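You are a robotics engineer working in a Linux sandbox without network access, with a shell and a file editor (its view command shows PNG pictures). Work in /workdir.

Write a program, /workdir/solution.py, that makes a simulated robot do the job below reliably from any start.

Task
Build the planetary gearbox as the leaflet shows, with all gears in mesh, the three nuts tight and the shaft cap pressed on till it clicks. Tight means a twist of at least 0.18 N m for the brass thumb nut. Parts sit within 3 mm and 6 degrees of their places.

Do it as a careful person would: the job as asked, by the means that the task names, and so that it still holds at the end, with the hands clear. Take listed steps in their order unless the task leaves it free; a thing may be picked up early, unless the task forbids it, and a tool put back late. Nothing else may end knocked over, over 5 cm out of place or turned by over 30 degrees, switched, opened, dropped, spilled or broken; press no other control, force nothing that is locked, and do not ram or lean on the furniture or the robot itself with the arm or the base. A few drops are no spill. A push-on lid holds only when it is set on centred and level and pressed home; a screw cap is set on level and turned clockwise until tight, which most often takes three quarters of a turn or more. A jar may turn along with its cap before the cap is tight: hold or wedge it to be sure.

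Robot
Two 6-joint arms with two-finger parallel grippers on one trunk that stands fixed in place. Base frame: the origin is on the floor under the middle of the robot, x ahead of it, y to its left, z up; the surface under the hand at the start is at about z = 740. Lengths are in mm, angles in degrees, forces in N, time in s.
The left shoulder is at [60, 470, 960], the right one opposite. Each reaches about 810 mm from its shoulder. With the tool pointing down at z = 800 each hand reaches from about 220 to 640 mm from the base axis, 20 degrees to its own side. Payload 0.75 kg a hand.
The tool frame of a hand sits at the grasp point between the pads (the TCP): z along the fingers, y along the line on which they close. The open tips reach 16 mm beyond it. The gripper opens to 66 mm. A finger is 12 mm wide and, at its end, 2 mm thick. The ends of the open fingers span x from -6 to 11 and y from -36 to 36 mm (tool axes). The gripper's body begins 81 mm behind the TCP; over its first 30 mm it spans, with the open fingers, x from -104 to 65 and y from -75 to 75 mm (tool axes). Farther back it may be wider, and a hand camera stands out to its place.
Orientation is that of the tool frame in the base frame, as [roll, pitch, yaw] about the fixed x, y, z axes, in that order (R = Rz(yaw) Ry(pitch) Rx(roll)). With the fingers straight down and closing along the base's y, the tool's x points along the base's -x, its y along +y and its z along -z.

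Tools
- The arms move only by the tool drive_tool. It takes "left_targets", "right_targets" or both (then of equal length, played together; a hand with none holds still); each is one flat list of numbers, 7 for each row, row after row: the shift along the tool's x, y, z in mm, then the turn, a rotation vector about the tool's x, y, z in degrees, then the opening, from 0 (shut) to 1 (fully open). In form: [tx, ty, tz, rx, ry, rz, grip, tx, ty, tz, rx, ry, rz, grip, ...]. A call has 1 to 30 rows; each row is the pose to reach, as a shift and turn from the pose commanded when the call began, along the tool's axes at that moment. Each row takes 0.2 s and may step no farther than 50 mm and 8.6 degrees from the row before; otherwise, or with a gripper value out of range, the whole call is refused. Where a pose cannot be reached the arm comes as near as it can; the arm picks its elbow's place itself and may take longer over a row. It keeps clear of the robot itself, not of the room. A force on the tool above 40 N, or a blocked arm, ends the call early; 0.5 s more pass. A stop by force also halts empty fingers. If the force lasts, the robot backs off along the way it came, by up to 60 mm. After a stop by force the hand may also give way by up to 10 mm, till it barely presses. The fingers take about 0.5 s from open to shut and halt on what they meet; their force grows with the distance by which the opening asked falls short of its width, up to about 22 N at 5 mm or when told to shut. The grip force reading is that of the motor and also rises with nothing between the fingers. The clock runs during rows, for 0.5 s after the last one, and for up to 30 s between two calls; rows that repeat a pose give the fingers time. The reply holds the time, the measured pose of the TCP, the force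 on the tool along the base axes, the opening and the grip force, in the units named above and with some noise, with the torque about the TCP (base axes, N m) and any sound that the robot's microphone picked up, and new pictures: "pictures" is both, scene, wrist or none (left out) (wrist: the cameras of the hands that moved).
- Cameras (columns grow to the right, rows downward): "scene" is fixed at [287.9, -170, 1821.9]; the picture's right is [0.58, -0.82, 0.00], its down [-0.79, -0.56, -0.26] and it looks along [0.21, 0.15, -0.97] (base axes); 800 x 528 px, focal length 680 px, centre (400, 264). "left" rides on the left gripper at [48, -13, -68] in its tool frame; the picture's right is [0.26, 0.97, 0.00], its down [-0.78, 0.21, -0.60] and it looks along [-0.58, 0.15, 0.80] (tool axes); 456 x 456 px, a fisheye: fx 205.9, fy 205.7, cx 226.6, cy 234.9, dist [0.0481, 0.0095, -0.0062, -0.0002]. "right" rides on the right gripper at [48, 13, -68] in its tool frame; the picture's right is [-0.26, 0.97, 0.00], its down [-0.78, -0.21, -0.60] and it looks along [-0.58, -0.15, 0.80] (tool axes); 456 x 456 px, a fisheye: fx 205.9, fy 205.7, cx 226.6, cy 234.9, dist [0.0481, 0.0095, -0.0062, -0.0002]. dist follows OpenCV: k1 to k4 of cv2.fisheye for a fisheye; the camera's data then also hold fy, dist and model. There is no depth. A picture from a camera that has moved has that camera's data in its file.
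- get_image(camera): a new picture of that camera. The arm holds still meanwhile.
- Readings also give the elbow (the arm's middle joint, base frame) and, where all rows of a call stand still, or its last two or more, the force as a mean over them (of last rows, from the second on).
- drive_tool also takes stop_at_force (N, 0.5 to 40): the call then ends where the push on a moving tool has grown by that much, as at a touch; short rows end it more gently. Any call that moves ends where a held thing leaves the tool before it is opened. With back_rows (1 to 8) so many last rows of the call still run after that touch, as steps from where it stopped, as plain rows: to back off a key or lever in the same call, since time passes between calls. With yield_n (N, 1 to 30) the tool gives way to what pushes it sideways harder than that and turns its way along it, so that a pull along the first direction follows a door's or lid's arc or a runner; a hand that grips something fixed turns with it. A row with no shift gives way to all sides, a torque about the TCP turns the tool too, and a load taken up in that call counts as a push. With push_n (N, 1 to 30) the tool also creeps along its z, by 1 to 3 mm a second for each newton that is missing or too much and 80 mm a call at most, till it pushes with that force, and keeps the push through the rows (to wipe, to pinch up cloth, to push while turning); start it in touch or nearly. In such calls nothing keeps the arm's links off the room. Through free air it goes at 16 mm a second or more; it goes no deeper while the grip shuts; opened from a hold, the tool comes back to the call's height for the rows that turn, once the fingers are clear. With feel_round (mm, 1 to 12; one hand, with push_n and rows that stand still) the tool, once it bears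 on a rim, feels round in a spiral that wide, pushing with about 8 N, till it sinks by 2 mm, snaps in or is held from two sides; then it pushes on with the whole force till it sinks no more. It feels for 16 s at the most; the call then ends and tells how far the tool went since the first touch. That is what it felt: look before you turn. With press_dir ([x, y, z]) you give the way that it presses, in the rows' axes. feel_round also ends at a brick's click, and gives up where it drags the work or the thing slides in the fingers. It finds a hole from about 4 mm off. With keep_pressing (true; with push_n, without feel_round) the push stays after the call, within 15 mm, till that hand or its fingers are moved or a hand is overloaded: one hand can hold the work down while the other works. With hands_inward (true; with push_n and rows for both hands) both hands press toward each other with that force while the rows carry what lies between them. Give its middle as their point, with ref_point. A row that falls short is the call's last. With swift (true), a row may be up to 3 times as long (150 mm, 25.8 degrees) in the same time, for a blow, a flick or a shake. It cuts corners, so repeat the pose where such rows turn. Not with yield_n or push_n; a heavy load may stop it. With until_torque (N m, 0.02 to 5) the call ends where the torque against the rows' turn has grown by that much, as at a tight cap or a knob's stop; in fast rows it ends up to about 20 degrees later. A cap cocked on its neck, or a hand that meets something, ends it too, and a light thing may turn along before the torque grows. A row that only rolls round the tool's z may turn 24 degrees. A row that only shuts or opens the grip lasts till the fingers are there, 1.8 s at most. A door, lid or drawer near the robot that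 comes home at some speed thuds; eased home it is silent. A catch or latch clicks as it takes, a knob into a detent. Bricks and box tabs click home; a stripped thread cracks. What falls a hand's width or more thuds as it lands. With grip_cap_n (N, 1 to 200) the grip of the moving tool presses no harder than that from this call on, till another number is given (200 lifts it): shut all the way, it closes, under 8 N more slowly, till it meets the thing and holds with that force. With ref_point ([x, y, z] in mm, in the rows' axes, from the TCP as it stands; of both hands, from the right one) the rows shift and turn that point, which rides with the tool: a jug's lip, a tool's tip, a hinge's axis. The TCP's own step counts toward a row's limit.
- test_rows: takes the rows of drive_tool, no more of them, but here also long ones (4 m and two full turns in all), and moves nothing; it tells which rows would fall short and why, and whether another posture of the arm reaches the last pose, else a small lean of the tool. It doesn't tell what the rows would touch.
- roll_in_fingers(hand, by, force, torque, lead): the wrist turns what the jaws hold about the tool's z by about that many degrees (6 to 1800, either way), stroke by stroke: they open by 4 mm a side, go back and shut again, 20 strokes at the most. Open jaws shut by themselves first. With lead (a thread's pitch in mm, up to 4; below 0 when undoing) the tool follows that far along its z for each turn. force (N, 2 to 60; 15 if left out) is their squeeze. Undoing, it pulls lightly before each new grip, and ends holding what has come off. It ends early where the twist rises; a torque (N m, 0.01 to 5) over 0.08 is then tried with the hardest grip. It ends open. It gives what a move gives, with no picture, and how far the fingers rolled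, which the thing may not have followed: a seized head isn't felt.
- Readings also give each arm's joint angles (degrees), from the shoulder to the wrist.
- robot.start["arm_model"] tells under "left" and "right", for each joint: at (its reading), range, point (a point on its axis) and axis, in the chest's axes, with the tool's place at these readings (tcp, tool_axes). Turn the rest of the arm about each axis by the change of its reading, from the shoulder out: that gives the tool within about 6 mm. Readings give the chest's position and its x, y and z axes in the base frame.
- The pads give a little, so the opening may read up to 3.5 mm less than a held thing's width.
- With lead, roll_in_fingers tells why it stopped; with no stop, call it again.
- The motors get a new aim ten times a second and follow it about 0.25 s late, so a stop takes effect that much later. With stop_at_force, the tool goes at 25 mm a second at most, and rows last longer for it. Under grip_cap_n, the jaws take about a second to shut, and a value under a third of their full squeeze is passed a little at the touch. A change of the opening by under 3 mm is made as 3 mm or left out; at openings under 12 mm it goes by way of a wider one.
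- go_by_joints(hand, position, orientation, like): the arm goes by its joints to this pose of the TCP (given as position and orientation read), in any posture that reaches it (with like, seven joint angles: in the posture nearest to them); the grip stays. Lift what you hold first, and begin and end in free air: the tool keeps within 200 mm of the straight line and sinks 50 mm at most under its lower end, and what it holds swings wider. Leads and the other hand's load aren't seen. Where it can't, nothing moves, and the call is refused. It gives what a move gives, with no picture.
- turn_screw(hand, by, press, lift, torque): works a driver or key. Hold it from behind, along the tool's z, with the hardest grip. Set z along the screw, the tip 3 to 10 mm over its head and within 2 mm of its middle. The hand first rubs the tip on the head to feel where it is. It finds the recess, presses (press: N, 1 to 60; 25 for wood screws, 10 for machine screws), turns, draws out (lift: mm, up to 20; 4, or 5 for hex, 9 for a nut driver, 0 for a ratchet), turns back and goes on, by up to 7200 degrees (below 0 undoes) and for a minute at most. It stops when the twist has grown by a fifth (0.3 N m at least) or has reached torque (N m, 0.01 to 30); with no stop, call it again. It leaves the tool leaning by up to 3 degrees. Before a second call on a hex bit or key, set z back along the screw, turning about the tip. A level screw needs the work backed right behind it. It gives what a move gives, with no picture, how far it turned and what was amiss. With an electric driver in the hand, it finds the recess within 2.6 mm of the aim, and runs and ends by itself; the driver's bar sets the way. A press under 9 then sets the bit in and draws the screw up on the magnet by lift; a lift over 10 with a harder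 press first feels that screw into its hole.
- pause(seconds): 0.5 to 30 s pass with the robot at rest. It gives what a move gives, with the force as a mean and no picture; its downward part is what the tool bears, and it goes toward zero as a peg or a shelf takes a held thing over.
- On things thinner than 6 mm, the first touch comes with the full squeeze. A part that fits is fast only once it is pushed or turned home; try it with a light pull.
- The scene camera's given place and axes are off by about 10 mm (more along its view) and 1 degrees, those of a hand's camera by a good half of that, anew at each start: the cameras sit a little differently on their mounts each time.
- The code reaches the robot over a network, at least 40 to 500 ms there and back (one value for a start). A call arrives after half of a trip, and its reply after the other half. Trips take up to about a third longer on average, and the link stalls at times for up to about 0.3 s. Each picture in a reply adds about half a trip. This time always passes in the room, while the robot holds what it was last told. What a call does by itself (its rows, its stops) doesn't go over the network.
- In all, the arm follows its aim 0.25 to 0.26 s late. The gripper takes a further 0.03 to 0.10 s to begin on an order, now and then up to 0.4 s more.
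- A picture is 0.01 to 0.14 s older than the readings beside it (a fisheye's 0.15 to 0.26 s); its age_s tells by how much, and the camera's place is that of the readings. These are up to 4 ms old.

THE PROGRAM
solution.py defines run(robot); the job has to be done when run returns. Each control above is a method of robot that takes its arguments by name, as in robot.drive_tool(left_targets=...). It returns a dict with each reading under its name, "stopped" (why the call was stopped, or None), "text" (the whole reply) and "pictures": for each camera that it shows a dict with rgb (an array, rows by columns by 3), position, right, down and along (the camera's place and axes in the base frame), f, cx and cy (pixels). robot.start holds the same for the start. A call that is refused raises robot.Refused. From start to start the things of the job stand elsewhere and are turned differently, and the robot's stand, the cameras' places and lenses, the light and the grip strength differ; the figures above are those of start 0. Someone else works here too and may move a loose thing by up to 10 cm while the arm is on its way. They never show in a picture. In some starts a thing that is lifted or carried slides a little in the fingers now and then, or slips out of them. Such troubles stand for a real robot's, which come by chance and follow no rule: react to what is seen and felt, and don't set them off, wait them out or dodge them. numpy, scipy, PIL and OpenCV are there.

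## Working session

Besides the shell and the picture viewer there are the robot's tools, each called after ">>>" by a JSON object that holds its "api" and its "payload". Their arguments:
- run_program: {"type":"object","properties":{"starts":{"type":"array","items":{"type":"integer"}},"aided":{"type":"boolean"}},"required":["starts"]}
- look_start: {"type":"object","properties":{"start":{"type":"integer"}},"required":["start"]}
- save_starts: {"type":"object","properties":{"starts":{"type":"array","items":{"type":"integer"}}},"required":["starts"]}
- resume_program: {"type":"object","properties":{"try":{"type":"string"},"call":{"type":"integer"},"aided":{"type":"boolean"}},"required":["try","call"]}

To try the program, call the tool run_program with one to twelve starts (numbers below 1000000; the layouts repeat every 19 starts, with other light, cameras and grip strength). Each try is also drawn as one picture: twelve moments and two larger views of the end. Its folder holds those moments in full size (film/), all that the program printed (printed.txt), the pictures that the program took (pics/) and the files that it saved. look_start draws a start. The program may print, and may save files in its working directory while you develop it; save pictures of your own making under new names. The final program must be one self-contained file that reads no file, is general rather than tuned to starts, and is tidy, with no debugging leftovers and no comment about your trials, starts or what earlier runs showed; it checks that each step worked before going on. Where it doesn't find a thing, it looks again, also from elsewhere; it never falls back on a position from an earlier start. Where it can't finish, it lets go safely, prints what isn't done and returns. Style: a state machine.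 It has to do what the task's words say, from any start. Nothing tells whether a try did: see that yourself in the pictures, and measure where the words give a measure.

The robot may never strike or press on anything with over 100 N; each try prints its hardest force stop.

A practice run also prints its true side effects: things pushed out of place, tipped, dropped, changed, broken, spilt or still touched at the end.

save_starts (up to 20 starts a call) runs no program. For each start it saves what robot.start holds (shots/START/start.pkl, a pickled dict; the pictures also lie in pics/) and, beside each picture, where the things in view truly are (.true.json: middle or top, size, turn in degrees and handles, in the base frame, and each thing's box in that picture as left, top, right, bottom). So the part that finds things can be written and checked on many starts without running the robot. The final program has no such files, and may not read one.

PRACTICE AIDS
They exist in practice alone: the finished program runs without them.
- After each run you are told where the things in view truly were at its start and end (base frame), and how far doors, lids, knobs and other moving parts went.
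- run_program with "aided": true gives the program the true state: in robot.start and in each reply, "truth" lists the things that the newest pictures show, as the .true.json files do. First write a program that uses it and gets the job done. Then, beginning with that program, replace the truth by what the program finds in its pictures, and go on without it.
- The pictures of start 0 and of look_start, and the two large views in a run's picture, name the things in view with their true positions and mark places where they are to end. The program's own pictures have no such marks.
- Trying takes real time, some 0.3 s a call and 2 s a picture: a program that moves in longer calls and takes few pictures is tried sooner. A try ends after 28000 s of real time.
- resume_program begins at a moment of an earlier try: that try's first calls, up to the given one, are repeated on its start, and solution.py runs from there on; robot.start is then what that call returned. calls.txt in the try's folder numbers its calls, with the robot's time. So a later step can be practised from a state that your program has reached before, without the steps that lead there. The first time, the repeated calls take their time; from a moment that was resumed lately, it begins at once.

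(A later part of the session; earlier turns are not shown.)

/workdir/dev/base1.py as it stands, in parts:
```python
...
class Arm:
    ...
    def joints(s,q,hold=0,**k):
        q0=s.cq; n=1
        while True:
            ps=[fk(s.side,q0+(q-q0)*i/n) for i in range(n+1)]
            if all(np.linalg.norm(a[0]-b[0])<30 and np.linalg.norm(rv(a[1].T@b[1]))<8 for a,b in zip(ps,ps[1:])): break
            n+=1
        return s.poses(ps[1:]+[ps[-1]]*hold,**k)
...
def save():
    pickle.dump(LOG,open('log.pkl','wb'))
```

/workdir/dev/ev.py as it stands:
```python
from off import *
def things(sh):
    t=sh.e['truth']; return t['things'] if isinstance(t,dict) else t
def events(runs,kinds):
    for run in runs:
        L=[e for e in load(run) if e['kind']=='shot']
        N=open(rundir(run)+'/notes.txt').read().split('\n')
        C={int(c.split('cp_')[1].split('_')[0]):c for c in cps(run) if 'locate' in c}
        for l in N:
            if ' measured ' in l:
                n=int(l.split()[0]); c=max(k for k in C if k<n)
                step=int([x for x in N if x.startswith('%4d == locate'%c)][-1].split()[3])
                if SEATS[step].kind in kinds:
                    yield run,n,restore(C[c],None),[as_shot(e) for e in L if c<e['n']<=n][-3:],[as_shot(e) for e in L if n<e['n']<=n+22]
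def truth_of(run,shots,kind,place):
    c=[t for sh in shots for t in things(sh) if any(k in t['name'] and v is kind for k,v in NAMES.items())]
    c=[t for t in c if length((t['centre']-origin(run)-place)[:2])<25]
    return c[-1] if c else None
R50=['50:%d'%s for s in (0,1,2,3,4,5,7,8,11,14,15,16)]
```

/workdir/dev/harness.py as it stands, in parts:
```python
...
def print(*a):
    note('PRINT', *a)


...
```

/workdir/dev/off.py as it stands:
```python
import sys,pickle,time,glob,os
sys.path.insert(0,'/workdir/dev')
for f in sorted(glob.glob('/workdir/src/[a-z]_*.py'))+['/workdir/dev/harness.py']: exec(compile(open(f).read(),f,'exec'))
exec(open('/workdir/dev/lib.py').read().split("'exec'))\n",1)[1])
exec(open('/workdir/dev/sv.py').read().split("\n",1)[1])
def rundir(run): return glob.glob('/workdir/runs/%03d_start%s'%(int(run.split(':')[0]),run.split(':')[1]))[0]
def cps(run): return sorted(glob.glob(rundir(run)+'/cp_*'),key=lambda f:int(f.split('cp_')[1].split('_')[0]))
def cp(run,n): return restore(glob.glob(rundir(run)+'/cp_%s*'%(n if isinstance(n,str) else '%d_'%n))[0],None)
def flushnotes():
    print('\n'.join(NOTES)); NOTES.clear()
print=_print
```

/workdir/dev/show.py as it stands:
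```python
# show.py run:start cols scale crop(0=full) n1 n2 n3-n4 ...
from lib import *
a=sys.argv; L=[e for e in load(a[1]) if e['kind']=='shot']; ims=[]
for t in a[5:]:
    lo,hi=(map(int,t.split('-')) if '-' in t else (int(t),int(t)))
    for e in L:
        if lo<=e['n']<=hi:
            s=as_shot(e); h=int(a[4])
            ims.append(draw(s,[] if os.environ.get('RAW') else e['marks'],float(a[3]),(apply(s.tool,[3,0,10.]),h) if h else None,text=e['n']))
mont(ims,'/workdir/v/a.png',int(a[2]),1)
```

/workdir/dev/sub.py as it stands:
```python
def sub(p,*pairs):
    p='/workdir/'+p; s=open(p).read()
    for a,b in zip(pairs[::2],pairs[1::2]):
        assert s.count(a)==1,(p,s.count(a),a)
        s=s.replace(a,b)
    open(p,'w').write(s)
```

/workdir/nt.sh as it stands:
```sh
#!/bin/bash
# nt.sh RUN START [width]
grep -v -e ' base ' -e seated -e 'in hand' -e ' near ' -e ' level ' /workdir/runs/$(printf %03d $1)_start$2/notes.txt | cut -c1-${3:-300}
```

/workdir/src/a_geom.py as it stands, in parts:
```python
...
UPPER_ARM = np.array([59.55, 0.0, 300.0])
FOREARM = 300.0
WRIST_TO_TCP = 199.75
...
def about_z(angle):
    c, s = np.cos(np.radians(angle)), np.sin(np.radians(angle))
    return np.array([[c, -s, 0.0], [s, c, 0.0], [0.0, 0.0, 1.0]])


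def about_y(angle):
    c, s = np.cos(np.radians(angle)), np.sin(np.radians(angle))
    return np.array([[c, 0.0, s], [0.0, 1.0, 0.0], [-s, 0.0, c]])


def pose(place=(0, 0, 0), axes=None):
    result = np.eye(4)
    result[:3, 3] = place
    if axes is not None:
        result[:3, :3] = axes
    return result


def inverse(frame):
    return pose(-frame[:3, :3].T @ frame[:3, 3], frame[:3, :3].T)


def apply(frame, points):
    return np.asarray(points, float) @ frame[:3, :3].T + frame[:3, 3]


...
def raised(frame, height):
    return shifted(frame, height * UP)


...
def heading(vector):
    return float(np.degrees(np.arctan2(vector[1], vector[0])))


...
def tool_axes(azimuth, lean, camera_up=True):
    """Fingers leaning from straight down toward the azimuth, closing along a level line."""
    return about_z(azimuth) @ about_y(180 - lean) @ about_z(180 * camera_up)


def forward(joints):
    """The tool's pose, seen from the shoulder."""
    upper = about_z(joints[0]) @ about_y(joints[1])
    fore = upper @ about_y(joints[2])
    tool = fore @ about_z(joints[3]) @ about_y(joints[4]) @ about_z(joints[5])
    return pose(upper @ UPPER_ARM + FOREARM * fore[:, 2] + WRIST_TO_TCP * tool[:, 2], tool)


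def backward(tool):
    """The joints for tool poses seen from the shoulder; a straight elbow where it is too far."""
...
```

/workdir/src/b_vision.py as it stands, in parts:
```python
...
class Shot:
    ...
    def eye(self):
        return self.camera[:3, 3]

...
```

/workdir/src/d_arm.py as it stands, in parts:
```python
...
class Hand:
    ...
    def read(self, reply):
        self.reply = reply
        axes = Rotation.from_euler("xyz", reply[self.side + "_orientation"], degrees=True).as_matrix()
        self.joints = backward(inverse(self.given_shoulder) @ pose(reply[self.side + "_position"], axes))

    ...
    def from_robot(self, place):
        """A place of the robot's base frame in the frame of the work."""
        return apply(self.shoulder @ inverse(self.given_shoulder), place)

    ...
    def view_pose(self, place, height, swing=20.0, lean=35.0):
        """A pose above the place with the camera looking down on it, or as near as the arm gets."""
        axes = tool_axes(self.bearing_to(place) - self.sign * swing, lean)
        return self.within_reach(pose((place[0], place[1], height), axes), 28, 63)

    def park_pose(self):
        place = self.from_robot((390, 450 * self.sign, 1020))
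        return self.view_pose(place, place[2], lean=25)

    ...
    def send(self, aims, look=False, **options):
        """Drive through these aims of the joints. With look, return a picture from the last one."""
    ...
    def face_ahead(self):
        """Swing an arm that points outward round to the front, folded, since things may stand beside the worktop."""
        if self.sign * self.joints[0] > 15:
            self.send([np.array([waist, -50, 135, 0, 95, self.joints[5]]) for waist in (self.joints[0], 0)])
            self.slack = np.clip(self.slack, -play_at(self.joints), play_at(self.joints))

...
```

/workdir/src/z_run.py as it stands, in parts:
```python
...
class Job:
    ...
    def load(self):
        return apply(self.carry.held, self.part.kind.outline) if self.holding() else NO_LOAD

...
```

View /workdir/v/a.png

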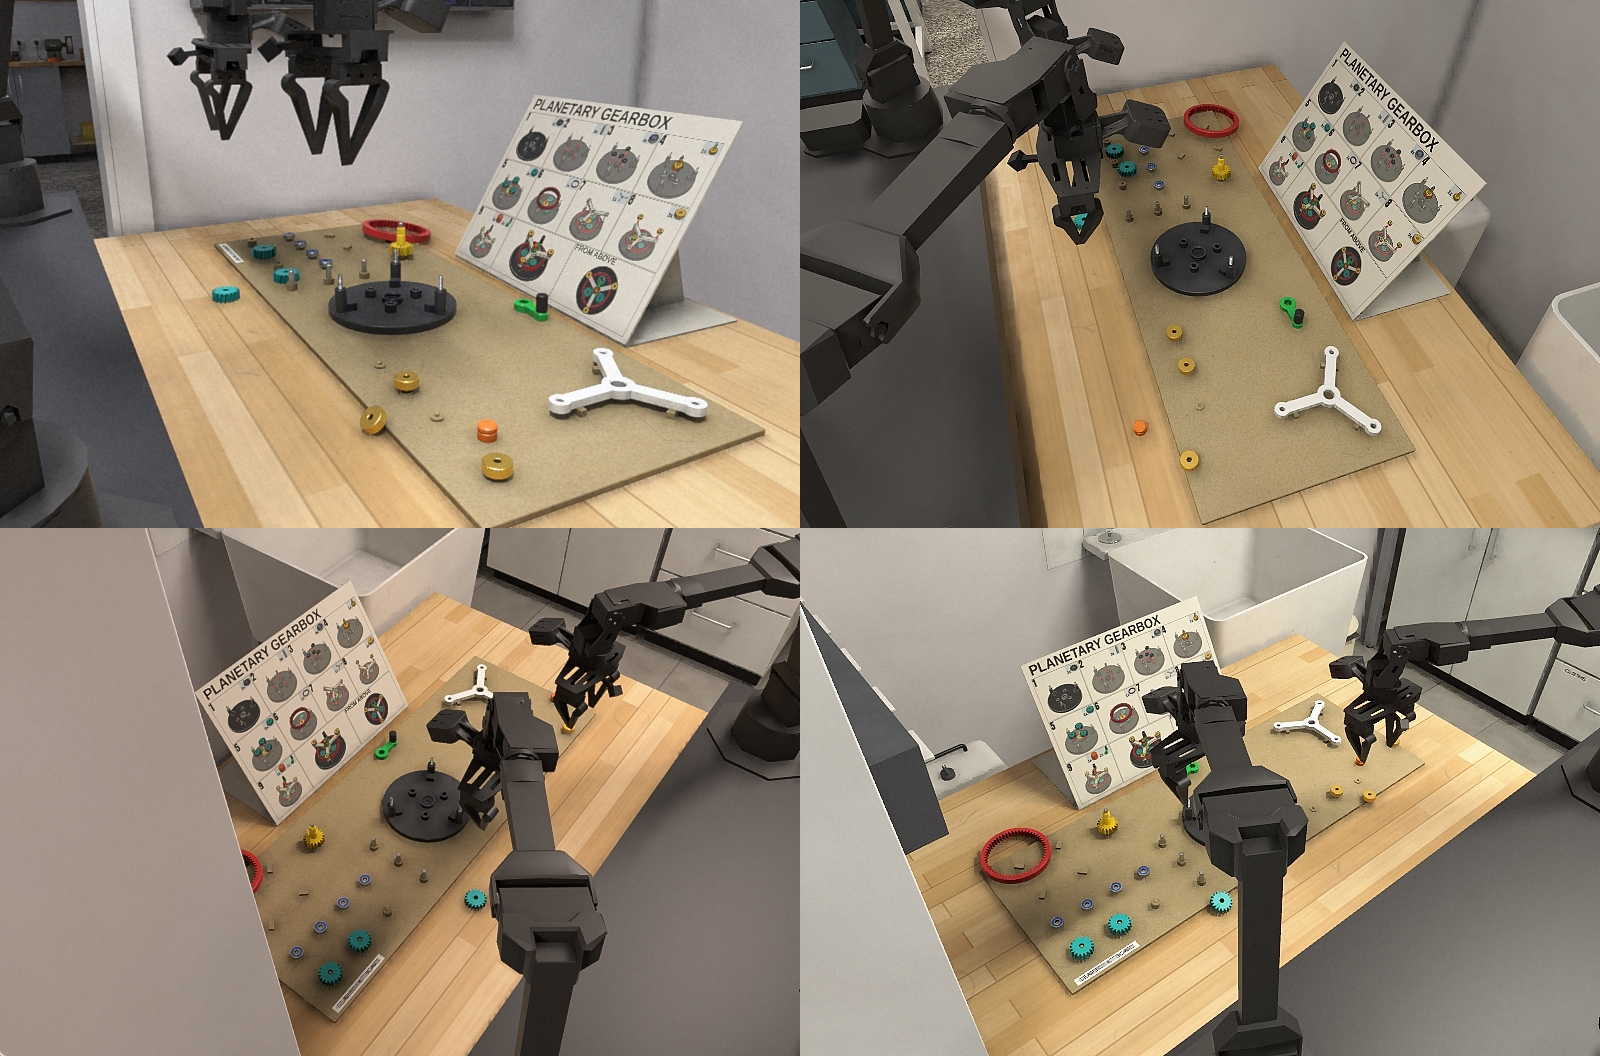

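```bash
cd /workdir; python3 - <<'E'
from PIL import Image
a=Image.open('shots/17/pics/000_scene.png').convert('RGB').crop((150,0,550,120)).resize((1600,480),Image.LANCZOS)
b=Image.open('shots/45/pics/000_scene.png').convert('RGB').crop((0,40,260,400)).resize((520,720),Image.LANCZOS)
c=Image.open('shots/47/pics/000_scene.png').convert('RGB').crop((0,168,400,528)).resize((800,720),Image.LANCZOS)
W=Image.new('RGB',(1600,1200)); W.paste(a,(0,0)); W.paste(b,(0,480)); W.paste(c,(540,480)); W.save('v/a.png')
import json
for n in (17,45,47):
    print(json.load(open('shots/%d/pics/000_scene.json'%n)))
    t=json.load(open('shots/%d/pics/000_scene.true.json'%n)); t=t['things'] if isinstance(t,dict) else t
    print([ (x['name'],x.get('centre')) for x in t if 'ring' in x['name'] or 'base' in x['name']])
E
```

```text
{'position': [117.5, -810.6, 1100.7], 'right': [0.8909, -0.4543, 0.0], 'down': [-0.1419, -0.2783, -0.9499], 'along': [0.4315, 0.8463, -0.3124], 'f': 725.3, 'cx': 400.0, 'cy': 264.0, 'age_s': 0.045}
[('blue bearing', [510.0, 400.0, 757.0]), ('blue bearing', [510.0, 340.0, 757.0]), ('blue bearing', [510.0, 280.0, 757.0]), ('blue bearing', [510.0, 220.0, 757.0]), ('ring gear', [698.0, 342.0, 757.0])]
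{'position': [-218.3, 777.8, 1776.6], 'right': [-0.6417, -0.7669, 0.0], 'down': [-0.5264, 0.4405, -0.7273], 'along': [0.5577, -0.4667, -0.6864], 'f': 725.3, 'cx': 400.0, 'cy': 264.0, 'age_s': 0.089}
[('blue bearing', [510.0, 500.0, 757.0]), ('blue bearing', [510.0, 440.0, 757.0]), ('blue bearing', [510.0, 380.0, 757.0]), ('blue bearing', [510.0, 320.0, 757.0]), ('ring gear', [692.0, 479.0, 755.0])]
{'position': [193.7, 559.3, 1647.5], 'right': [-0.8394, -0.5435, 0.0], 'down': [-0.4354, 0.6724, -0.5986], 'along': [0.3253, -0.5024, -0.8011], 'f': 551.0, 'cx': 400.0, 'cy': 264.0, 'age_s': 0.063}
[('blue bearing', [510.0, 400.0, 757.0]), ('blue bearing', [510.0, 340.0, 757.0]), ('blue bearing', [510.0, 280.0, 757.0]), ('blue bearing', [510.0, 220.0, 757.0]), ('ring gear', [624.0, 368.0, 760.0])]
```

View /workdir/v/a.png

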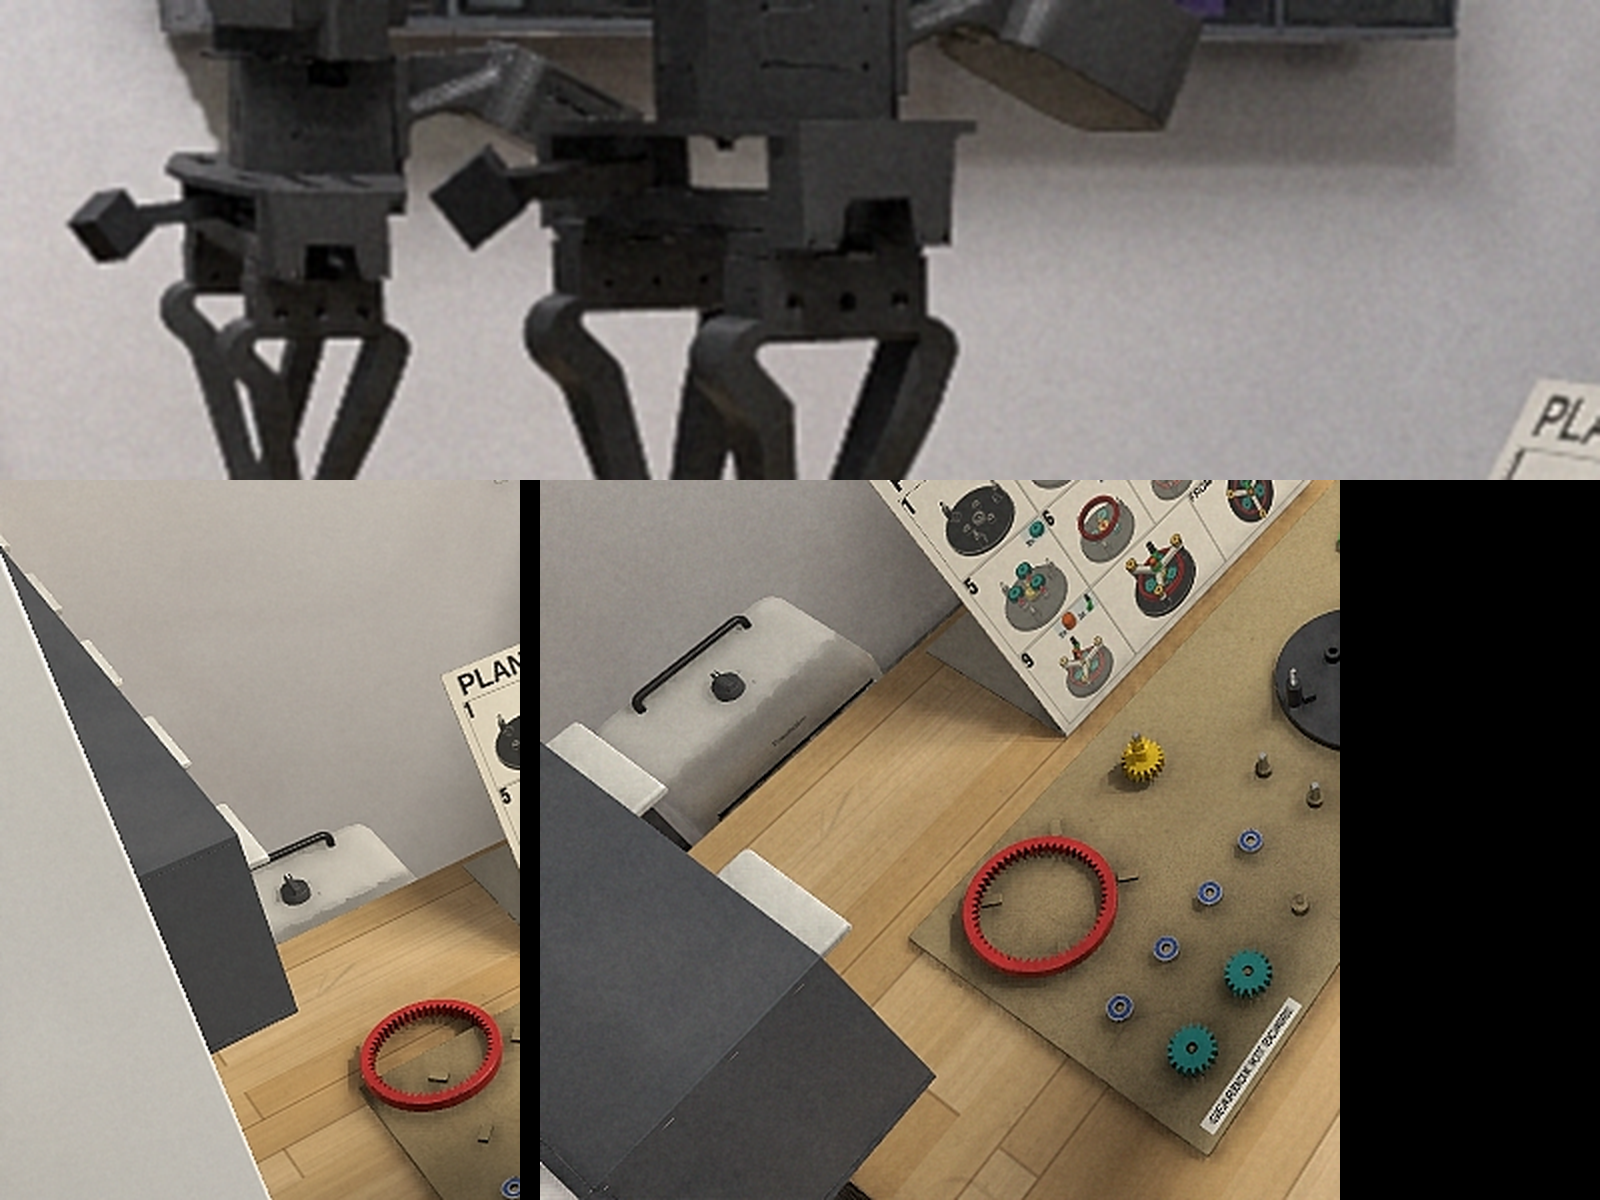

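```bash
cd /workdir; python3 - <<'E'
import json,numpy as np
def ray(n,u,v,off):
    c=json.load(open('shots/%d/pics/000_scene.json'%n))
    d=np.array(c['along'])+np.array(c['right'])*(u-400)/c['f']+np.array(c['down'])*(v-264)/c['f']
    return np.array(c['position'])-off, d/np.linalg.norm(d)
def tri(rs):
    A=sum(np.eye(3)-np.outer(d,d) for p,d in rs); b=sum((np.eye(3)-np.outer(d,d))@p for p,d in rs)
    x=np.linalg.solve(A,b); return x.round(),[round(np.linalg.norm(np.cross(x-p,d))) for p,d in rs]
o=np.array([0,100,0]);z=np.zeros(3)
print('bottom near front',tri([ray(45,148.5,305.5,o),ray(47,198,466,z),ray(17,191,7.5,z)]))
print('top near front',tri([ray(45,119,219,o),ray(47,141,405.5,z)]))
p,d=ray(17,513.5,9.5,z); print('far bottom',p+d*(565-p[1])/d[1])
E
cd dev; cat > t44.py <<'E'
from off import *
# outermost wrist / forearm place over all runs, left arm
for run in ['57:44','57:56','57:57','57:58','57:60','57:62','57:64','57:67','57:68','57:71','57:73','57:74']:
    L=[e for e in load(run) if e['kind']=='call']
    out=[]
    for e in L[14:]:
        r=e['r']
        if 'left_position' not in r: continue
        R=Rotation.from_euler('xyz',r['left_orientation'],degrees=True).as_matrix()
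        w=np.array(r['left_position'])-WRIST_TO_TCP*R[:,2]
        if w[0]>330 and w[1]>380: out.append((e['n'],*w.round().astype(int).tolist()))
    print(run,int(run[3:])%19,sorted(out,key=lambda o:-o[2])[:5])
print(WRIST_TO_TCP,UPPER_ARM,FOREARM)
E
python3 t44.py
```

```text
bottom near front (array([ 416.,  531., 1144.]), [13, 10, 22])
top near front (array([ 422.,  530., 1288.]), [2, 2])
far bottom [1095.71179206  565.         1133.65306793]
57:44 6 [(40, 448, 470, 1044), (552, 452, 465, 1155), (554, 453, 465, 1154), (556, 454, 465, 1156), (551, 453, 464, 1155)]
57:56 18 [(27, 395, 485, 1048), (310, 359, 483, 976), (313, 448, 482, 974), (314, 446, 482, 958), (315, 446, 482, 952)]
57:57 0 [(424, 558, 476, 937), (425, 558, 476, 921), (426, 558, 476, 916), (427, 559, 476, 914), (428, 559, 476, 913)]
57:58 1 [(27, 444, 487, 1046), (29, 555, 472, 1046), (438, 334, 465, 1197), (378, 357, 434, 1007), (379, 357, 434, 983)]
57:60 3 [(442, 563, 512, 941), (435, 563, 511, 916), (436, 563, 511, 911), (437, 564, 511, 907), (438, 564, 511, 906)]
57:62 5 [(262, 431, 565, 957), (263, 431, 565, 953), (264, 431, 565, 950), (265, 431, 565, 949), (266, 431, 565, 949)]
57:64 7 [(446, 369, 564, 972), (447, 367, 564, 956), (448, 367, 564, 950), (449, 367, 564, 947), (450, 366, 564, 946)]
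57:67 10 [(487, 479, 503, 918), (489, 481, 503, 910), (490, 481, 503, 908), (491, 481, 503, 907), (492, 481, 503, 906)]
57:68 11 [(27, 381, 556, 1049), (427, 380, 554, 958), (430, 380, 554, 955), (431, 381, 554, 981), (432, 382, 554, 997)]
57:71 14 [(27, 384, 553, 1046), (29, 492, 544, 1045), (380, 376, 534, 967), (381, 376, 534, 963), (382, 376, 534, 959)]
57:73 16 [(27, 384, 560, 1046), (537, 389, 560, 968), (538, 390, 560, 964), (539, 390, 560, 960), (540, 390, 560, 958)]
57:74 17 [(27, 385, 481, 1046), (29, 496, 467, 1044), (194, 383, 401, 973), (200, 461, 394, 938), (201, 462, 394, 939)]
199.75 [ 59.55   0.   300.  ] 300.0
```

```bash
cd /workdir/dev; cat > t44.py <<'E'
from off import *
OFF={0:(0,0),2:(0,0),3:(0,0),8:(0,0),9:(0,0),10:(0,0),12:(0,0),13:(0,0),15:(0,0),17:(0,0),18:(0,0),1:(50,0),4:(50,0),5:(0,100),7:(0,100),11:(0,100),14:(0,100),16:(0,100),6:(50,-50)}
SH=pose((60,470,960.))
def pts(j):
    up=about_z(j[0])@about_y(j[1]); el=up@UPPER_ARM; T=forward(j); w=T[:3,3]-WRIST_TO_TCP*T[:3,2]
    g=apply(T,np.array([(0,-50,-100),(0,50,-100),(-75,0,-100),(50,0,-70),(0,0,-150.)]))
    return np.vstack([np.linspace(el,w,12),g])+SH[:3,3]
def dist(p,off):
    lo=np.array([418+off[0],530+off[1],1140]); hi=np.array([1100,900,1290])
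    return np.linalg.norm(np.maximum(np.maximum(lo-p,p-hi),0),axis=1).min()
def J(r):
    R=Rotation.from_euler('xyz',r['left_orientation'],degrees=True).as_matrix()
    return backward(inverse(SH)@pose(r['left_position'],R))
def park(x,y,z,lean=25):
    az=heading(np.array([x-60,y-470]))-20
    return backward(inverse(SH)@pose((x,y,z),tool_axes(az,lean)))
parks={'old':park(390,450,1020),'a':park(360,450,930),'b':park(360,430,920,30),'c':park(340,440,900,30),'d':park(380,430,900,35)}
for k,j in parks.items(): print(k,j.round(),pts(j)[[0,11]].round().tolist())
runs=[r for r in sorted(glob.glob('/workdir/runs/05[4-7]_start*'))]
for d in runs:
    st=int(d.split('start')[1]); run='%d:%d'%(int(d.split('/')[-1][:3]),st)
    if not os.path.exists(d+'/log.pkl'): continue
    L=[e for e in load(run) if e['kind']=='call' and 'left_position' in e['r']]
    js=[J(e['r']) for e in L[14:]]; off=OFF[st%19]
    js=[j for j in js if j[0]>-22 and j[1]>15]
    if not js: continue
    js=js[::3]
    stat=min(dist(pts(j),off) for j in js)
    high=[backward(raised(forward(j),45)) for j in js]
    print(run,st%19,'static',round(stat),{k:round(min(dist(pts(q),off) for j in high for q in np.linspace(p,j,12))) for k,p in parks.items()})
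E
python3 t44.py
```

```text
old [   3.  -19.  121.  -13.   56. -148.] [[19.0, 468.0, 1263.0], [313.0, 484.0, 1201.0]]
a [   4.  -18.  138.  -18.   38. -140.] [[25.0, 468.0, 1264.0], [283.0, 484.0, 1111.0]]
b [   2.  -18.  143.  -28.   32. -130.] [[25.0, 469.0, 1264.0], [271.0, 476.0, 1093.0]]
c [   4.  -19.  148.  -32.   28. -124.] [[19.0, 467.0, 1263.0], [250.0, 484.0, 1073.0]]
d [   3.  -12.  144.  -47.   23. -110.] [[57.0, 470.0, 1266.0], [278.0, 482.0, 1064.0]]
55:38 0 static 83 {'old': 42, 'a': 62, 'b': 70, 'c': 69, 'd': 71}
55:39 1 static 98 {'old': 30, 'a': 68, 'b': 68, 'c': 68, 'd': 68}
55:41 3 static 80 {'old': 36, 'a': 49, 'b': 54, 'c': 55, 'd': 58}
55:43 5 static 105 {'old': 92, 'a': 93, 'b': 93, 'c': 93, 'd': 93}
55:46 8 static 85 {'old': 36, 'a': 52, 'b': 60, 'c': 57, 'd': 61}
55:47 9 static 61 {'old': 42, 'a': 48, 'b': 49, 'c': 49, 'd': 49}
55:49 11 static 109 {'old': 98, 'a': 98, 'b': 98, 'c': 98, 'd': 98}
55:50 12 static 106 {'old': 42, 'a': 87, 'b': 93, 'c': 93, 'd': 93}
55:51 13 static 88 {'old': 41, 'a': 58, 'b': 64, 'c': 64, 'd': 68}
55:54 16 static 107 {'old': 94, 'a': 95, 'b': 95, 'c': 95, 'd': 95}
55:55 17 static 75 {'old': 43, 'a': 59, 'b': 64, 'c': 62, 'd': 64}
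57:44 6 static 90 {'old': 26, 'a': 56, 'b': 56, 'c': 56, 'd': 56}
57:56 18 static 106 {'old': 35, 'a': 64, 'b': 76, 'c': 73, 'd': 79}
57:57 0 static 84 {'old': 42, 'a': 61, 'b': 69, 'c': 69, 'd': 71}
57:58 1 static 100 {'old': 32, 'a': 70, 'b': 70, 'c': 70, 'd': 70}
57:60 3 static 85 {'old': 35, 'a': 51, 'b': 58, 'c': 59, 'd': 61}
57:62 5 static 106 {'old': 92, 'a': 95, 'b': 95, 'c': 95, 'd': 95}
57:64 7 static 113 {'old': 91, 'a': 102, 'b': 102, 'c': 102, 'd': 102}
57:67 10 static 94 {'old': 37, 'a': 66, 'b': 77, 'c': 75, 'd': 79}
57:68 11 static 108 {'old': 92, 'a': 95, 'b': 95, 'c': 95, 'd': 95}
57:71 14 static 110 {'old': 96, 'a': 98, 'b': 98, 'c': 98, 'd': 98}
57:73 16 static 106 {'old': 94, 'a': 94, 'b': 94, 'c': 94, 'd': 94}
57:74 17 static 74 {'old': 44, 'a': 59, 'b': 63, 'c': 61, 'd': 63}
```

```bash
cd /workdir; python3 - <<'E'
exec(open('dev/sub.py').read())
sub('src/d_arm.py','''        place = self.from_robot((390, 450 * self.sign, 1020))
        return self.view_pose(place, place[2], lean=25)''','''        """Out of the other arm's way, and low enough to pass under what may hang beside the worktop."""
        place = self.from_robot((360, 430 * self.sign, 922))
        return self.view_pose(place, place[2], lean=30)''',
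'''        """Swing an arm that points outward round to the front, folded, since things may stand beside the worktop."""
        if self.sign * self.joints[0] > 15:
            self.send([np.array([waist, -50, 135, 0, 95, self.joints[5]]) for waist in (self.joints[0], 0)])
''','''        """Bring an arm that points outward to the front round what may stand beside the worktop: back, folded, ahead."""
        if self.sign * self.joints[0] > 15:
            back = np.r_[85.0 * self.sign, self.joints[1:]]
            path = [self.joints, back, *(np.array([waist, -50, 135, 0, 95, back[5]]) for waist in (back[0], 0))]
            self.send(np.vstack([np.linspace(first, second, 20)[1:] for first, second in zip(path, path[1:])]))
''')
E
for s in 56 57; do ./nt.sh 57 $s 170 | awk '$1>600' | grep -v -e ' stroke ' -e ' dry ' -e '  nut ' -e PRINT -e lowered -e beside -e gripped -e sighted -e measured -e '== [ctlhi][hao]' | cut -c1-150; done
```

```text
 612 == insert 13 left t 1342.4
 626   result [ 0.72 -0.64 -0.31] lean 0.24 yaw -31.94 0.98 235
 626 == tighten 13 left t 1363.5
 626   strokes left 12.12 37 46.0 [ -35.   44.   76.  -23.   26. -150.] holder [ -1. -74.  -0.] [30. 58. 60. 44. 53. 91.]
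 633   touched 1.28 5.3
 783   stop stopped in row 22 (left hand): the torque grew by the amount asked
 788   tightened -1.01 True
 788 == advance 13 left t 1785.8
 788 == find_base 14 left t 1785.8
 794   carry right 3.14  [-76.   2.  64.] lean 28 width 26 [ 26.  31. 112.  52.  26.  87.] [ 43.  52.  56.  28.  59. 111.]
 805 == insert 14 right t 1826.0
 829   result [0.06 1.28 0.17] lean 0.15 yaw -9.68 1.0 242
 829 == tighten 14 right t 1864.4
 829   strokes left 12.31 33 46.0 [-59.  49.  63.  34.  58.  96.] holder [ -2. -76.   0.] [29. 57. 63. 50. 52. 85.]
 840   touched 1.28 5.0
 991   tightened -0.59 False
 991 == find_base 14 left t 2317.3
 994 == tighten 14 left t 2331.1
 994   strokes left 12.34 33 46.0 [-59.  48.  67.  35.  55.  96.] holder [ -7. -77.  -0.] [29. 56. 65. 51. 52. 84.]
1004   touched 1.13 5.1
1023 !! stopped in row 5 (left hand): the held thing left the tool
1023 == recover 14 left t 2392.8
1026 == find_base 14 left t 2397.6
1029 == tighten 14 left t 2413.0
1029   strokes left 12.37 33 46.0 [-59.  49.  65.  35.  57.  95.] holder [ -9. -77.  -0.] [29. 56. 65. 51. 52. 84.]
1037   touched 1.02 8.5
1056 !! stopped in row 5 (left hand): the held thing left the tool
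1056 == recover 14 left t 2470.7
1059 == find_base 14 left t 2475.2
1062 == tighten 14 left t 2490.6
1062   strokes left 12.38 33 46.0 [-59.  49.  65.  35.  57.  95.] holder [-10. -78.  -0.] [29. 56. 66. 51. 52. 83.]
1070   touched 1.23 6.5
1116 !! stopped in row 5 (left hand): the held thing left the tool
1116 == recover 14 left t 2612.7
1119 == find_base 14 left t 2617.5
1122 == find_base 14 left t 2633.4
1123 == find_base 14 left t 2636.3
1124 == tighten 14 left t 2639.1
1124   strokes left 12.39 33 46.0 [-59.  48.  67.  35.  56.  94.] holder [-13. -77.  -0.] [29. 55. 67. 51. 51. 83.]
1132   touched 1.19 7.9
1164 !! the fingers missed the nut
1164 == recover 14 left t 2725.9
1167 == find_base 14 left t 2730.7
1170 == tighten 14 left t 2744.6
1170   strokes left 12.44 33 46.0 [-60.  49.  65.  35.  58.  93.] holder [-15. -78.   0.] [30. 55. 67. 51. 51. 83.]
1178   touched 1.04 5.8
1210 !! stopped in row 5 (left hand): the held thing left the tool
1210 == recover 14 left t 2837.2
 611   result [-0.63 -0.04  0.73] lean 0.07 yaw -23.2 0.92 216
 611 == tighten 13 left t 1162.1
 611   strokes left 12.41 37 46.0 [ -37.   45.   74.  -10.   27. -156.] holder [ -1. -73.  -0.] [30. 58. 62. 49. 52. 85.]
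 618   touched 1.74 7.1
 767   stop stopped in row 3 (left hand): the torque grew by the amount asked
 772   tightened -0.52 True
 772 == advance 13 left t 1538.6
 772 == find_base 14 left t 1538.6
 778   carry right 3.19  [-77.   1.  63.] lean 28 width 26 [ 26.  31. 111.  51.  29.  84.] [ 44.  50.  59.  28.  55. 113.]
 790 == insert 14 right t 1573.8
 814   result [0.37 0.9  1.44] lean 0.04 yaw -16.5 0.87 220
 814 == tighten 14 right t 1607.2
 814   strokes left 12.5 33 46.0 [-61.  51.  60.  39.  62. 101.] holder [ -1. -76.   0.] [29. 57. 63. 49. 52. 85.]
 825   touched 1.28 3.4
 972   stop stopped in row 12 (left hand): the torque grew by the amount asked
 977   tightened 0.05 True
 977 == advance 14 left t 2000.3
 977 == find_base 15 left t 2000.3
 984   carry right 3.95  [ 31. -68.  64.] lean 33 width 26 [ 13.  29. 119.  53.  41.  50.] [ 32.  56.  50.  32.  57. 111.]
 996 == insert 15 right t 2045.8
1012   result [0.33 0.54 1.74] lean 0.15 yaw -47.56 0.96 240
1012 == tighten 15 right t 2064.9
1012   strokes right 15.0 33 46.0 [  42.   46.   70.  -10.   30. -162.] holder [-36.  66.   0.] [-29.  54.  74. -57.  54. -68.]
1021   touched 0.79 4.6
1138 !! stopped in row 5 (right hand): the held thing left the tool
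1138 == recover 15 right t 2326.8
1141 == find_base 15 right t 2331.0
1144 == tighten 15 right t 2344.2
1144   strokes right 15.09 33 46.0 [  42.   47.   69.  -10.   30. -162.] holder [-34.  67.   0.] [-29.  54.  73. -57.  54. -68.]
1153   touched 0.53 5.2
1212 !! stopped in row 23 (right hand): the held thing left the tool
1212 == recover 15 right t 2523.2
1215 == find_base 15 right t 2527.5
1218 == tighten 15 right t 2541.0
1218   strokes right 13.96 33 46.0 [ 31.  58.  46.  33.  63. 104.] holder [-56.  52.   0.] [-32.  53.  75. -58.  53. -66.]
1226   touched 0.82 5.7
1262 !! stopped in row 5 (right hand): the held thing left the tool
1262 == recover 15 right t 2622.6
1265 == find_base 15 right t 2626.5
1267 == tighten 15 right t 2631.8
1267   strokes right 14.63 33 46.0 [  43.   39.   85.  -14.   22. -158.] holder [-54.  50.  -0.] [-32.  54.  74. -57.  53. -67.]
1269 !! it is not seen on its stud
1269 == recover 15 right t 2646.7
1271 == find_base 15 right t 2649.2
1273 == tighten 15 right t 2661.3
1273   strokes right 14.67 33 46.0 [  43.   39.   85.  -14.   22. -158.] holder [-55.  50.   0.] [-32.  54.  74. -57.  53. -67.]
1275 !! it is not seen on its stud
1275 == recover 15 right t 2676.4
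1277 == find_base 15 right t 2678.8
1279 == tighten 15 right t 2691.1
1279   strokes right 14.68 33 46.0 [  43.   39.   85.  -14.   22. -157.] holder [-55.  50.  -0.] [-32.  54.  75. -58.  53. -67.]
1281 !! it is not seen on its stud
1281 == recover 15 right t 2706.3
1283 == find_base 15 right t 2708.9
1285 == tighten 15 right t 2720.8
1285   strokes right 14.66 33 46.0 [  42.   39.   85.  -14.   22. -158.] holder [-55.  49.   0.] [-32.  54.  74. -57.  53. -67.]
1287 !! it is not seen on its stud
1287 == recover 15 right t 2736.5
```

```bash
cd /workdir; ./nt.sh 57 57 170 | awk '$1>1020 && $1<1270' | grep -e ' stroke ' -e '  nut ' -e '!!' -e touched | awk 'NR<8 || $1>1105' | cut -c1-150; cat dev/tn.py
```

```text
1021   touched 0.79 4.6
1023   nut [ 31.26 -68.71  64.1 ] 0.91 86
1032   stroke [ 0.4 -0.6 -0.1] [-0.4 -0.4 -0.3] 24.6 0.07 20.2 [-2.2  1.6  1.4] [-0.3 -0.5 -0.2]
1034   stroke [ 0.2 -0.6 -1.4] [ 0.2 -0.5 -0.5] 24.8 0.06 19.7 [-2.3  1.8  1.8] [-0.3 -0.5 -0.2]
1036   stroke [ 0.7 -0.4 -1.8] [-0.  -0.5 -1.7] 24.8 0.06 19.4 [-2.5  1.9  2.3] [-0.3 -0.5 -0.2]
1038   stroke [-0.3  0.3  0.5] [ 0.2 -0.5  0.6] 24.6 0.09 18.9 [-2.4  1.8  2.2] [-0.3 -0.5 -0.2]
1039   nut [ 30.91 -68.66  63.8 ] 0.98 92
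1106   stroke [-0.8 -0.5 -0.5] [-0.3 -0.7 -0.4] 24.6 0.09 20.5 [-2.6  1.5  1.5] [-0.3 -0.5 -0.2]
1108   stroke [ 1.  -0.3  0.3] [ 0.4 -0.7  0.2] 24.6 0.09 19.8 [-2.8  1.6  1.4] [-0.3 -0.5 -0.2]
1110   stroke [-0.3 -0.1 -1.1] [-0.4 -0.6 -1.3] 24.8 0.11 18.7 [-2.8  1.6  1.7] [-0.3 -0.5 -0.2]
1111   nut [ 30.97 -68.16  59.92] 0.99 93
1112   stroke [-1.8  0.1 -1.3] [-1.2 -0.4 -1.2] 24.8 0.06 20.4 [-2.2  1.6  2.1] [-0.3 -0.5 -0.2]
1114   stroke [-0.1 -0.6 -1.2] [ 0.1 -0.5 -1.1] 24.6 0.08 19.4 [-2.2  1.7  2.5] [-0.3 -0.5 -0.2]
1116   stroke [-0.2 -0.4  0.4] [-0.4 -0.3  0.1] 24.4 0.08 20.9 [-2.1  1.8  2.4] [-0.3 -0.5 -0.2]
1118   stroke [-0.8  0.1 -0.2] [-0.  -0.4 -0.3] 24.4 0.05 19.0 [-1.9  1.8  2.4] [-0.3 -0.5 -0.2]
1119   nut [ 31.2  -68.15  59.7 ] 0.97 91
1120   stroke [0.5 0.6 0.2] [ 1.1 -0.8  0.3] 24.4 0.05 20.3 [-2.   1.6  2.4] [-0.3 -0.5 -0.2]
1122   stroke [-0.  -0.  -0.1] [ 0.7 -0.6 -0.2] 24.4 0.12 18.9 [-2.   1.7  2.4] [-0.3 -0.5 -0.2]
1124   stroke [1.6 0.1 2.8] [ 1.9 -0.7  2.8] 24.4 0.08 19.1 [-2.5  1.6  1.6] [-0.3 -0.5 -0.2]
1126   stroke [ 0.6 -0.3 -0.4] [ 0.5 -0.7 -0.4] 24.4 0.04 19.2 [-2.7  1.7  1.7] [-0.3 -0.5 -0.2]
1127   nut [ 31.56 -67.92  58.72] 0.98 92
1128   stroke [-0.9 -0.1 -0.6] [-0.4 -0.4 -0.7] 24.4 0.03 21.3 [-2.4  1.8  1.8] [-0.3 -0.5 -0.2]
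1130   stroke [-0.8 -0.   0.4] [ 0.1 -0.7  0.5] 24.4 0.06 19.1 [-2.2  1.8  1.7] [-0.3 -0.5 -0.2]
1132   stroke [ 0.1  0.3 -0.4] [ 1.  -0.9 -0.4] 24.6 0.04 19.3 [-2.2  1.7  1.9] [-0.3 -0.5 -0.2]
1134   stroke [ 0.   0.4 -0.4] [ 0.5 -0.9 -0.5] 24.6 0.2 19.6 [-2.2  1.5  2. ] [-0.3 -0.5 -0.2]
1135   nut [ 31.55 -67.84  58.6 ] 0.88 83
1136   stroke [-0.5  0.2 -0.5] [ 1.7 -0.8 -0.3] 24.8 0.25 18.4 [-2.1  1.5  2.1] [-0.3 -0.5 -0.2]
1138 !! stopped in row 5 (right hand): the held thing left the tool
1146   nut [ 31.15 -68.36  58.6 ] 0.94 88
1153   touched 0.53 5.2
1155   nut [ 31.46 -68.01  58.79] 0.98 92
1164   stroke [ 0.7 -0.6 -1.2] [ 2.5 -1.6 -0.7] 24.6 0.29 20.0 [-1.4 -0.   1.7] [ 0.4 -1.7 -1.1]
1166   stroke [ 0.8 -0.3  1.8] [ 5.1 -2.3  2.4] 23.2 0.27 21.7 [-1.6  0.1  1.1] [ 0.4 -1.7 -1.1]
1168   stroke [0.6 0.1 0.5] [ 3.9 -2.   0.1] 24.2 0.34 21.0 [-1.8  0.1  1. ] [ 0.4 -1.7 -1.1]
1170   stroke [-0.8 -0.4 -0.5] [ 3.6 -2.1  0. ] 24.2 0.27 22.1 [-1.6  0.2  1.1] [ 0.4 -1.7 -1.1]
1171   nut [ 30.46 -68.59  58.46] 0.99 93
1172   stroke [0.2 0.3 0.7] [ 4.3 -2.3  0.5] 24.0 0.22 18.6 [-1.6  0.1  0.9] [ 0.4 -1.7 -1.1]
1174   stroke [-1.   0.2  0.9] [ 3.8 -1.6  1.2] 24.2 0.24 20.7 [-1.3  0.   0.7] [ 0.4 -1.7 -1.1]
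1176   stroke [ 0.4 -0.1  0.8] [ 4.8 -1.7  1.4] 24.0 0.33 20.4 [-1.5  0.1  0.4] [ 0.4 -1.7 -1.1]
1178   stroke [ 0.8  0.7 -0.5] [ 2.  -1.2 -0.5] 24.8 0.29 21.6 [-1.7 -0.2  0.6] [ 0.4 -1.7 -1.1]
1179   nut [ 29.87 -68.79  58.39] 0.94 88
1180   stroke [-0.1  0.1 -0.6] [ 3.7 -1.8 -0.3] 24.4 0.36 21.4 [-1.7 -0.2  0.8] [ 0.4 -1.7 -1.1]
1182   stroke [0.5 0.5 0.6] [ 3.9 -1.2  0.7] 24.4 0.32 20.7 [-1.8 -0.3  0.6] [ 0.4 -1.7 -1.1]
1184   stroke [-1.1 -1.3 -1. ] [ 1.5 -1.2 -0.5] 24.8 0.41 20.7 [-1.5  0.1  0.9] [ 0.4 -1.7 -1.1]
1186   stroke [ 0.5 -0.7  0.2] [ 3.1 -1.4  0.7] 24.6 0.44 20.1 [-1.6  0.3  0.8] [ 0.4 -1.7 -1.1]
1187   nut [ 29.34 -69.34  58.17] 0.96 90
1188   stroke [-0.9  1.1 -0. ] [ 2.  -1.4  0.3] 24.6 0.46 21.9 [-1.4 -0.1  0.8] [ 0.4 -1.7 -1.1]
1190   stroke [0.2 0.4 1. ] [ 3.2 -1.1  1.2] 24.4 0.39 22.1 [-1.4 -0.2  0.5] [ 0.4 -1.7 -1.1]
1192   stroke [-0.8 -0.7 -0.7] [ 1.6 -0.6 -0.4] 24.6 0.4 20.8 [-1.2  0.   0.7] [ 0.4 -1.7 -1.1]
1194   stroke [ 0.3  0.4 -0.5] [ 3.3 -1.3 -0.1] 24.4 0.46 21.4 [-1.3 -0.1  0.9] [ 0.4 -1.7 -1.1]
1195   nut [ 28.65 -69.3   58.27] 0.96 90
1196   stroke [0.2 0.8 0.6] [ 2.1 -1.2  0.5] 24.4 0.46 19.1 [-1.3 -0.3  0.7] [ 0.4 -1.7 -1.1]
1198   stroke [-0.  -1.5 -0.9] [ 1.1 -1.2 -0.7] 24.6 0.42 20.7 [-1.3  0.2  1. ] [ 0.4 -1.7 -1.1]
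1200   stroke [-0.1  0.3  0.7] [ 2.1 -1.3  0.9] 24.4 0.4 20.2 [-1.3  0.1  0.8] [ 0.4 -1.7 -1.1]
1202   stroke [0.  0.6 0.7] [ 1.8 -1.3  0.9] 24.4 0.38 20.3 [-1.3 -0.1  0.6] [ 0.4 -1.7 -1.1]
1204   stroke [ 1.1  0.  -0.2] [ 0.8 -1.5 -0.4] 24.4 0.39 21.1 [-1.6 -0.1  0.7] [ 0.4 -1.7 -1.1]
1206   stroke [-0.7 -0.8 -0.7] [ 1.4 -1.5 -0.4] 24.4 0.41 19.8 [-1.4  0.2  0.9] [ 0.4 -1.7 -1.1]
1208   stroke [-0.2  0.1 -0.9] [ 1.  -1.7 -0.5] 24.4 0.39 21.4 [-1.3  0.1  1.1] [ 0.4 -1.7 -1.1]
1210   stroke [-0.4 -0.9 -0.5] [ 0.8 -1.8 -0.3] 24.4 0.33 20.3 [-1.2  0.4  1.3] [ 0.4 -1.7 -1.1]
1212 !! stopped in row 23 (right hand): the held thing left the tool
1219   nut [ 25.73 -71.23  58.07] 0.97 91
1226   touched 0.82 5.7
1228   nut [ 25.78 -71.12  57.99] 0.99 93
1238   stroke [-0.3 -0.3 -1.3] [-0.3 -0.8 -1.9] 24.6 0.24 18.6 [1.2 0.4 1.1] [ 2.9 -1.3  1.1]
1240   stroke [-0.7 -1.7 -2.5] [-0.5 -0.9 -1.4] 24.6 0.27 20.3 [1.4 0.9 1.9] [ 2.9 -1.3  1.1]
1242   stroke [ 1.  -0.8  1.7] [1.9 2.6 1.8] 24.0 0.38 19.0 [1.1 1.2 1.4] [ 2.9 -1.3  1.1]
1244   stroke [-0.4 -1.1 -1. ] [0.9 2.2 0.3] 24.0 0.4 20.1 [1.2 1.5 1.7] [ 2.9 -1.3  1.1]
1245   nut [ 22.45 -73.92  57.35] 1.0 94
1246   stroke [-0.5 -0.4 -0.4] [0.8 1.9 0.2] 24.0 0.25 20.5 [1.4 1.6 1.8] [ 2.9 -1.3  1.1]
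1248   stroke [-0.6 -0.6 -0.4] [-0.1 -0.7  0.6] 24.6 0.18 20.3 [1.5 1.8 1.9] [ 2.9 -1.3  1.1]
1250   stroke [-0.  -0.2  1.7] [1.6 2.4 2.1] 24.0 0.29 20.8 [1.5 1.9 1.4] [ 2.9 -1.3  1.1]
1252   stroke [ 0.5  0.1 -0.3] [ 0.5  1.8 -0.8] 24.0 0.31 18.6 [1.4 1.9 1.5] [ 2.9 -1.3  1.1]
1253   nut [ 18.49 -77.07  57.03] 1.0 94
1254   stroke [-0.1 -0.  -1.3] [ 0.2  1.5 -0.5] 24.0 0.32 19.3 [1.4 1.9 1.9] [ 2.9 -1.3  1.1]
1256   stroke [0.3 0.7 1.9] [1.6 2.2 2.1] 24.0 0.27 20.3 [1.3 1.6 1.3] [ 2.9 -1.3  1.1]
1258   stroke [ 0.1 -0.1 -1.4] [ 0.5  1.8 -0.7] 24.0 0.3 19.9 [1.3 1.7 1.7] [ 2.9 -1.3  1.1]
1260   stroke [ 0.3 -0.1 -0.5] [0.1 3.2 0.2] 22.0 0.2 20.5 [1.2 1.7 1.9] [ 2.9 -1.3  1.1]
1261   nut [ 11.4  -82.27  57.21] 0.96 90
1262 !! stopped in row 5 (right hand): the held thing left the tool
1269   nut [ -5.89 -86.13  57.21] 0.22 21
1269 !! it is not seen on its stud
from ev import *
import re,sys
def nut_tracks(run):
    L=load(run); N=open(rundir(run)+'/notes.txt').read().split('\n')
    T=[(int(l.split()[0]),int(l.split()[3])) for l in N if '== tighten' in l]
    A={int(l.split()[3]):int(l.split()[0]) for l in N if '== advance' in l}
    tw=[(int(l.split()[0]),float(l.split(']')[2].split()[1]),float(l.split(']')[2].split()[0])) for l in N if ' stroke [' in l]
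    rows={e['n']:len(e['k'].get('left_targets',e['k'].get('right_targets',[])))//7 for e in L if e['kind']=='call'}
    out={}
    for step in (13,14,15):
        ts=[n for n,s in T if s==step]
        if not ts: continue
        lo,hi=ts[0],A.get(step,99999)+8
        tr=[]
        for e in L:
            if e['kind']=='shot' and lo<e['n']<=hi:
                th=things(e) if not isinstance(e['truth'],(list,dict)) else (e['truth']['things'] if isinstance(e['truth'],dict) else e['truth'])
                cov=[t for t in th if 'cover' in t['name']]; sun=[t for t in th if 'sun' in t['name']]
                if not cov or not sun: continue
                c=np.array(sun[0]['centre'][:2]); ang=(60,180,300)[step-13]+wrap(cov[0]['yaw']+90,120)
                nuts=[t for t in th if 'nut' in t['name'] and t['centre'][2]>800 and abs(wrap(heading(np.array(t['centre'][:2])-c)-ang,360))<40]
                if nuts: tr.append((e['n'],nuts[0]['yaw']-cov[0]['yaw'],nuts[0]['centre'][2],cov[0]['yaw'],c))
        out[step]=tr,[(n,t,g,rows[n]) for n,t,g in tw if lo<n<=hi]
    return out
if __name__=='__main__':
  for run in sys.argv[1:]:
    for step,(tr,tw) in nut_tracks(run).items():
        if not tr: continue
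        print(run,step,'base turned',tr[-1][3]-tr[0][3],'moved',(tr[-1][4]-tr[0][4]))
        s=''
        for a,b in zip(tr,tr[1:]):
            k=[x for x in tw if a[0]<x[0]<=b[0]]
            if not k: continue
            d=(a[1]-b[1]+20)%360-20
            if d>85 and k[-1][1]<.2 and b[2]>809: s+='%d '%d; continue
            s+='| %d° z%d %s'%(d,b[2],' '.join(('%d' if x[3]<20 else 's%d')%round(100*x[1]) for x in k))+' '
        print('   ',s)
```

```bash
cd /workdir/dev; python3 show.py 57:57 4 1.6 110 1266-1275 && echo ok
```

```text
ok
```

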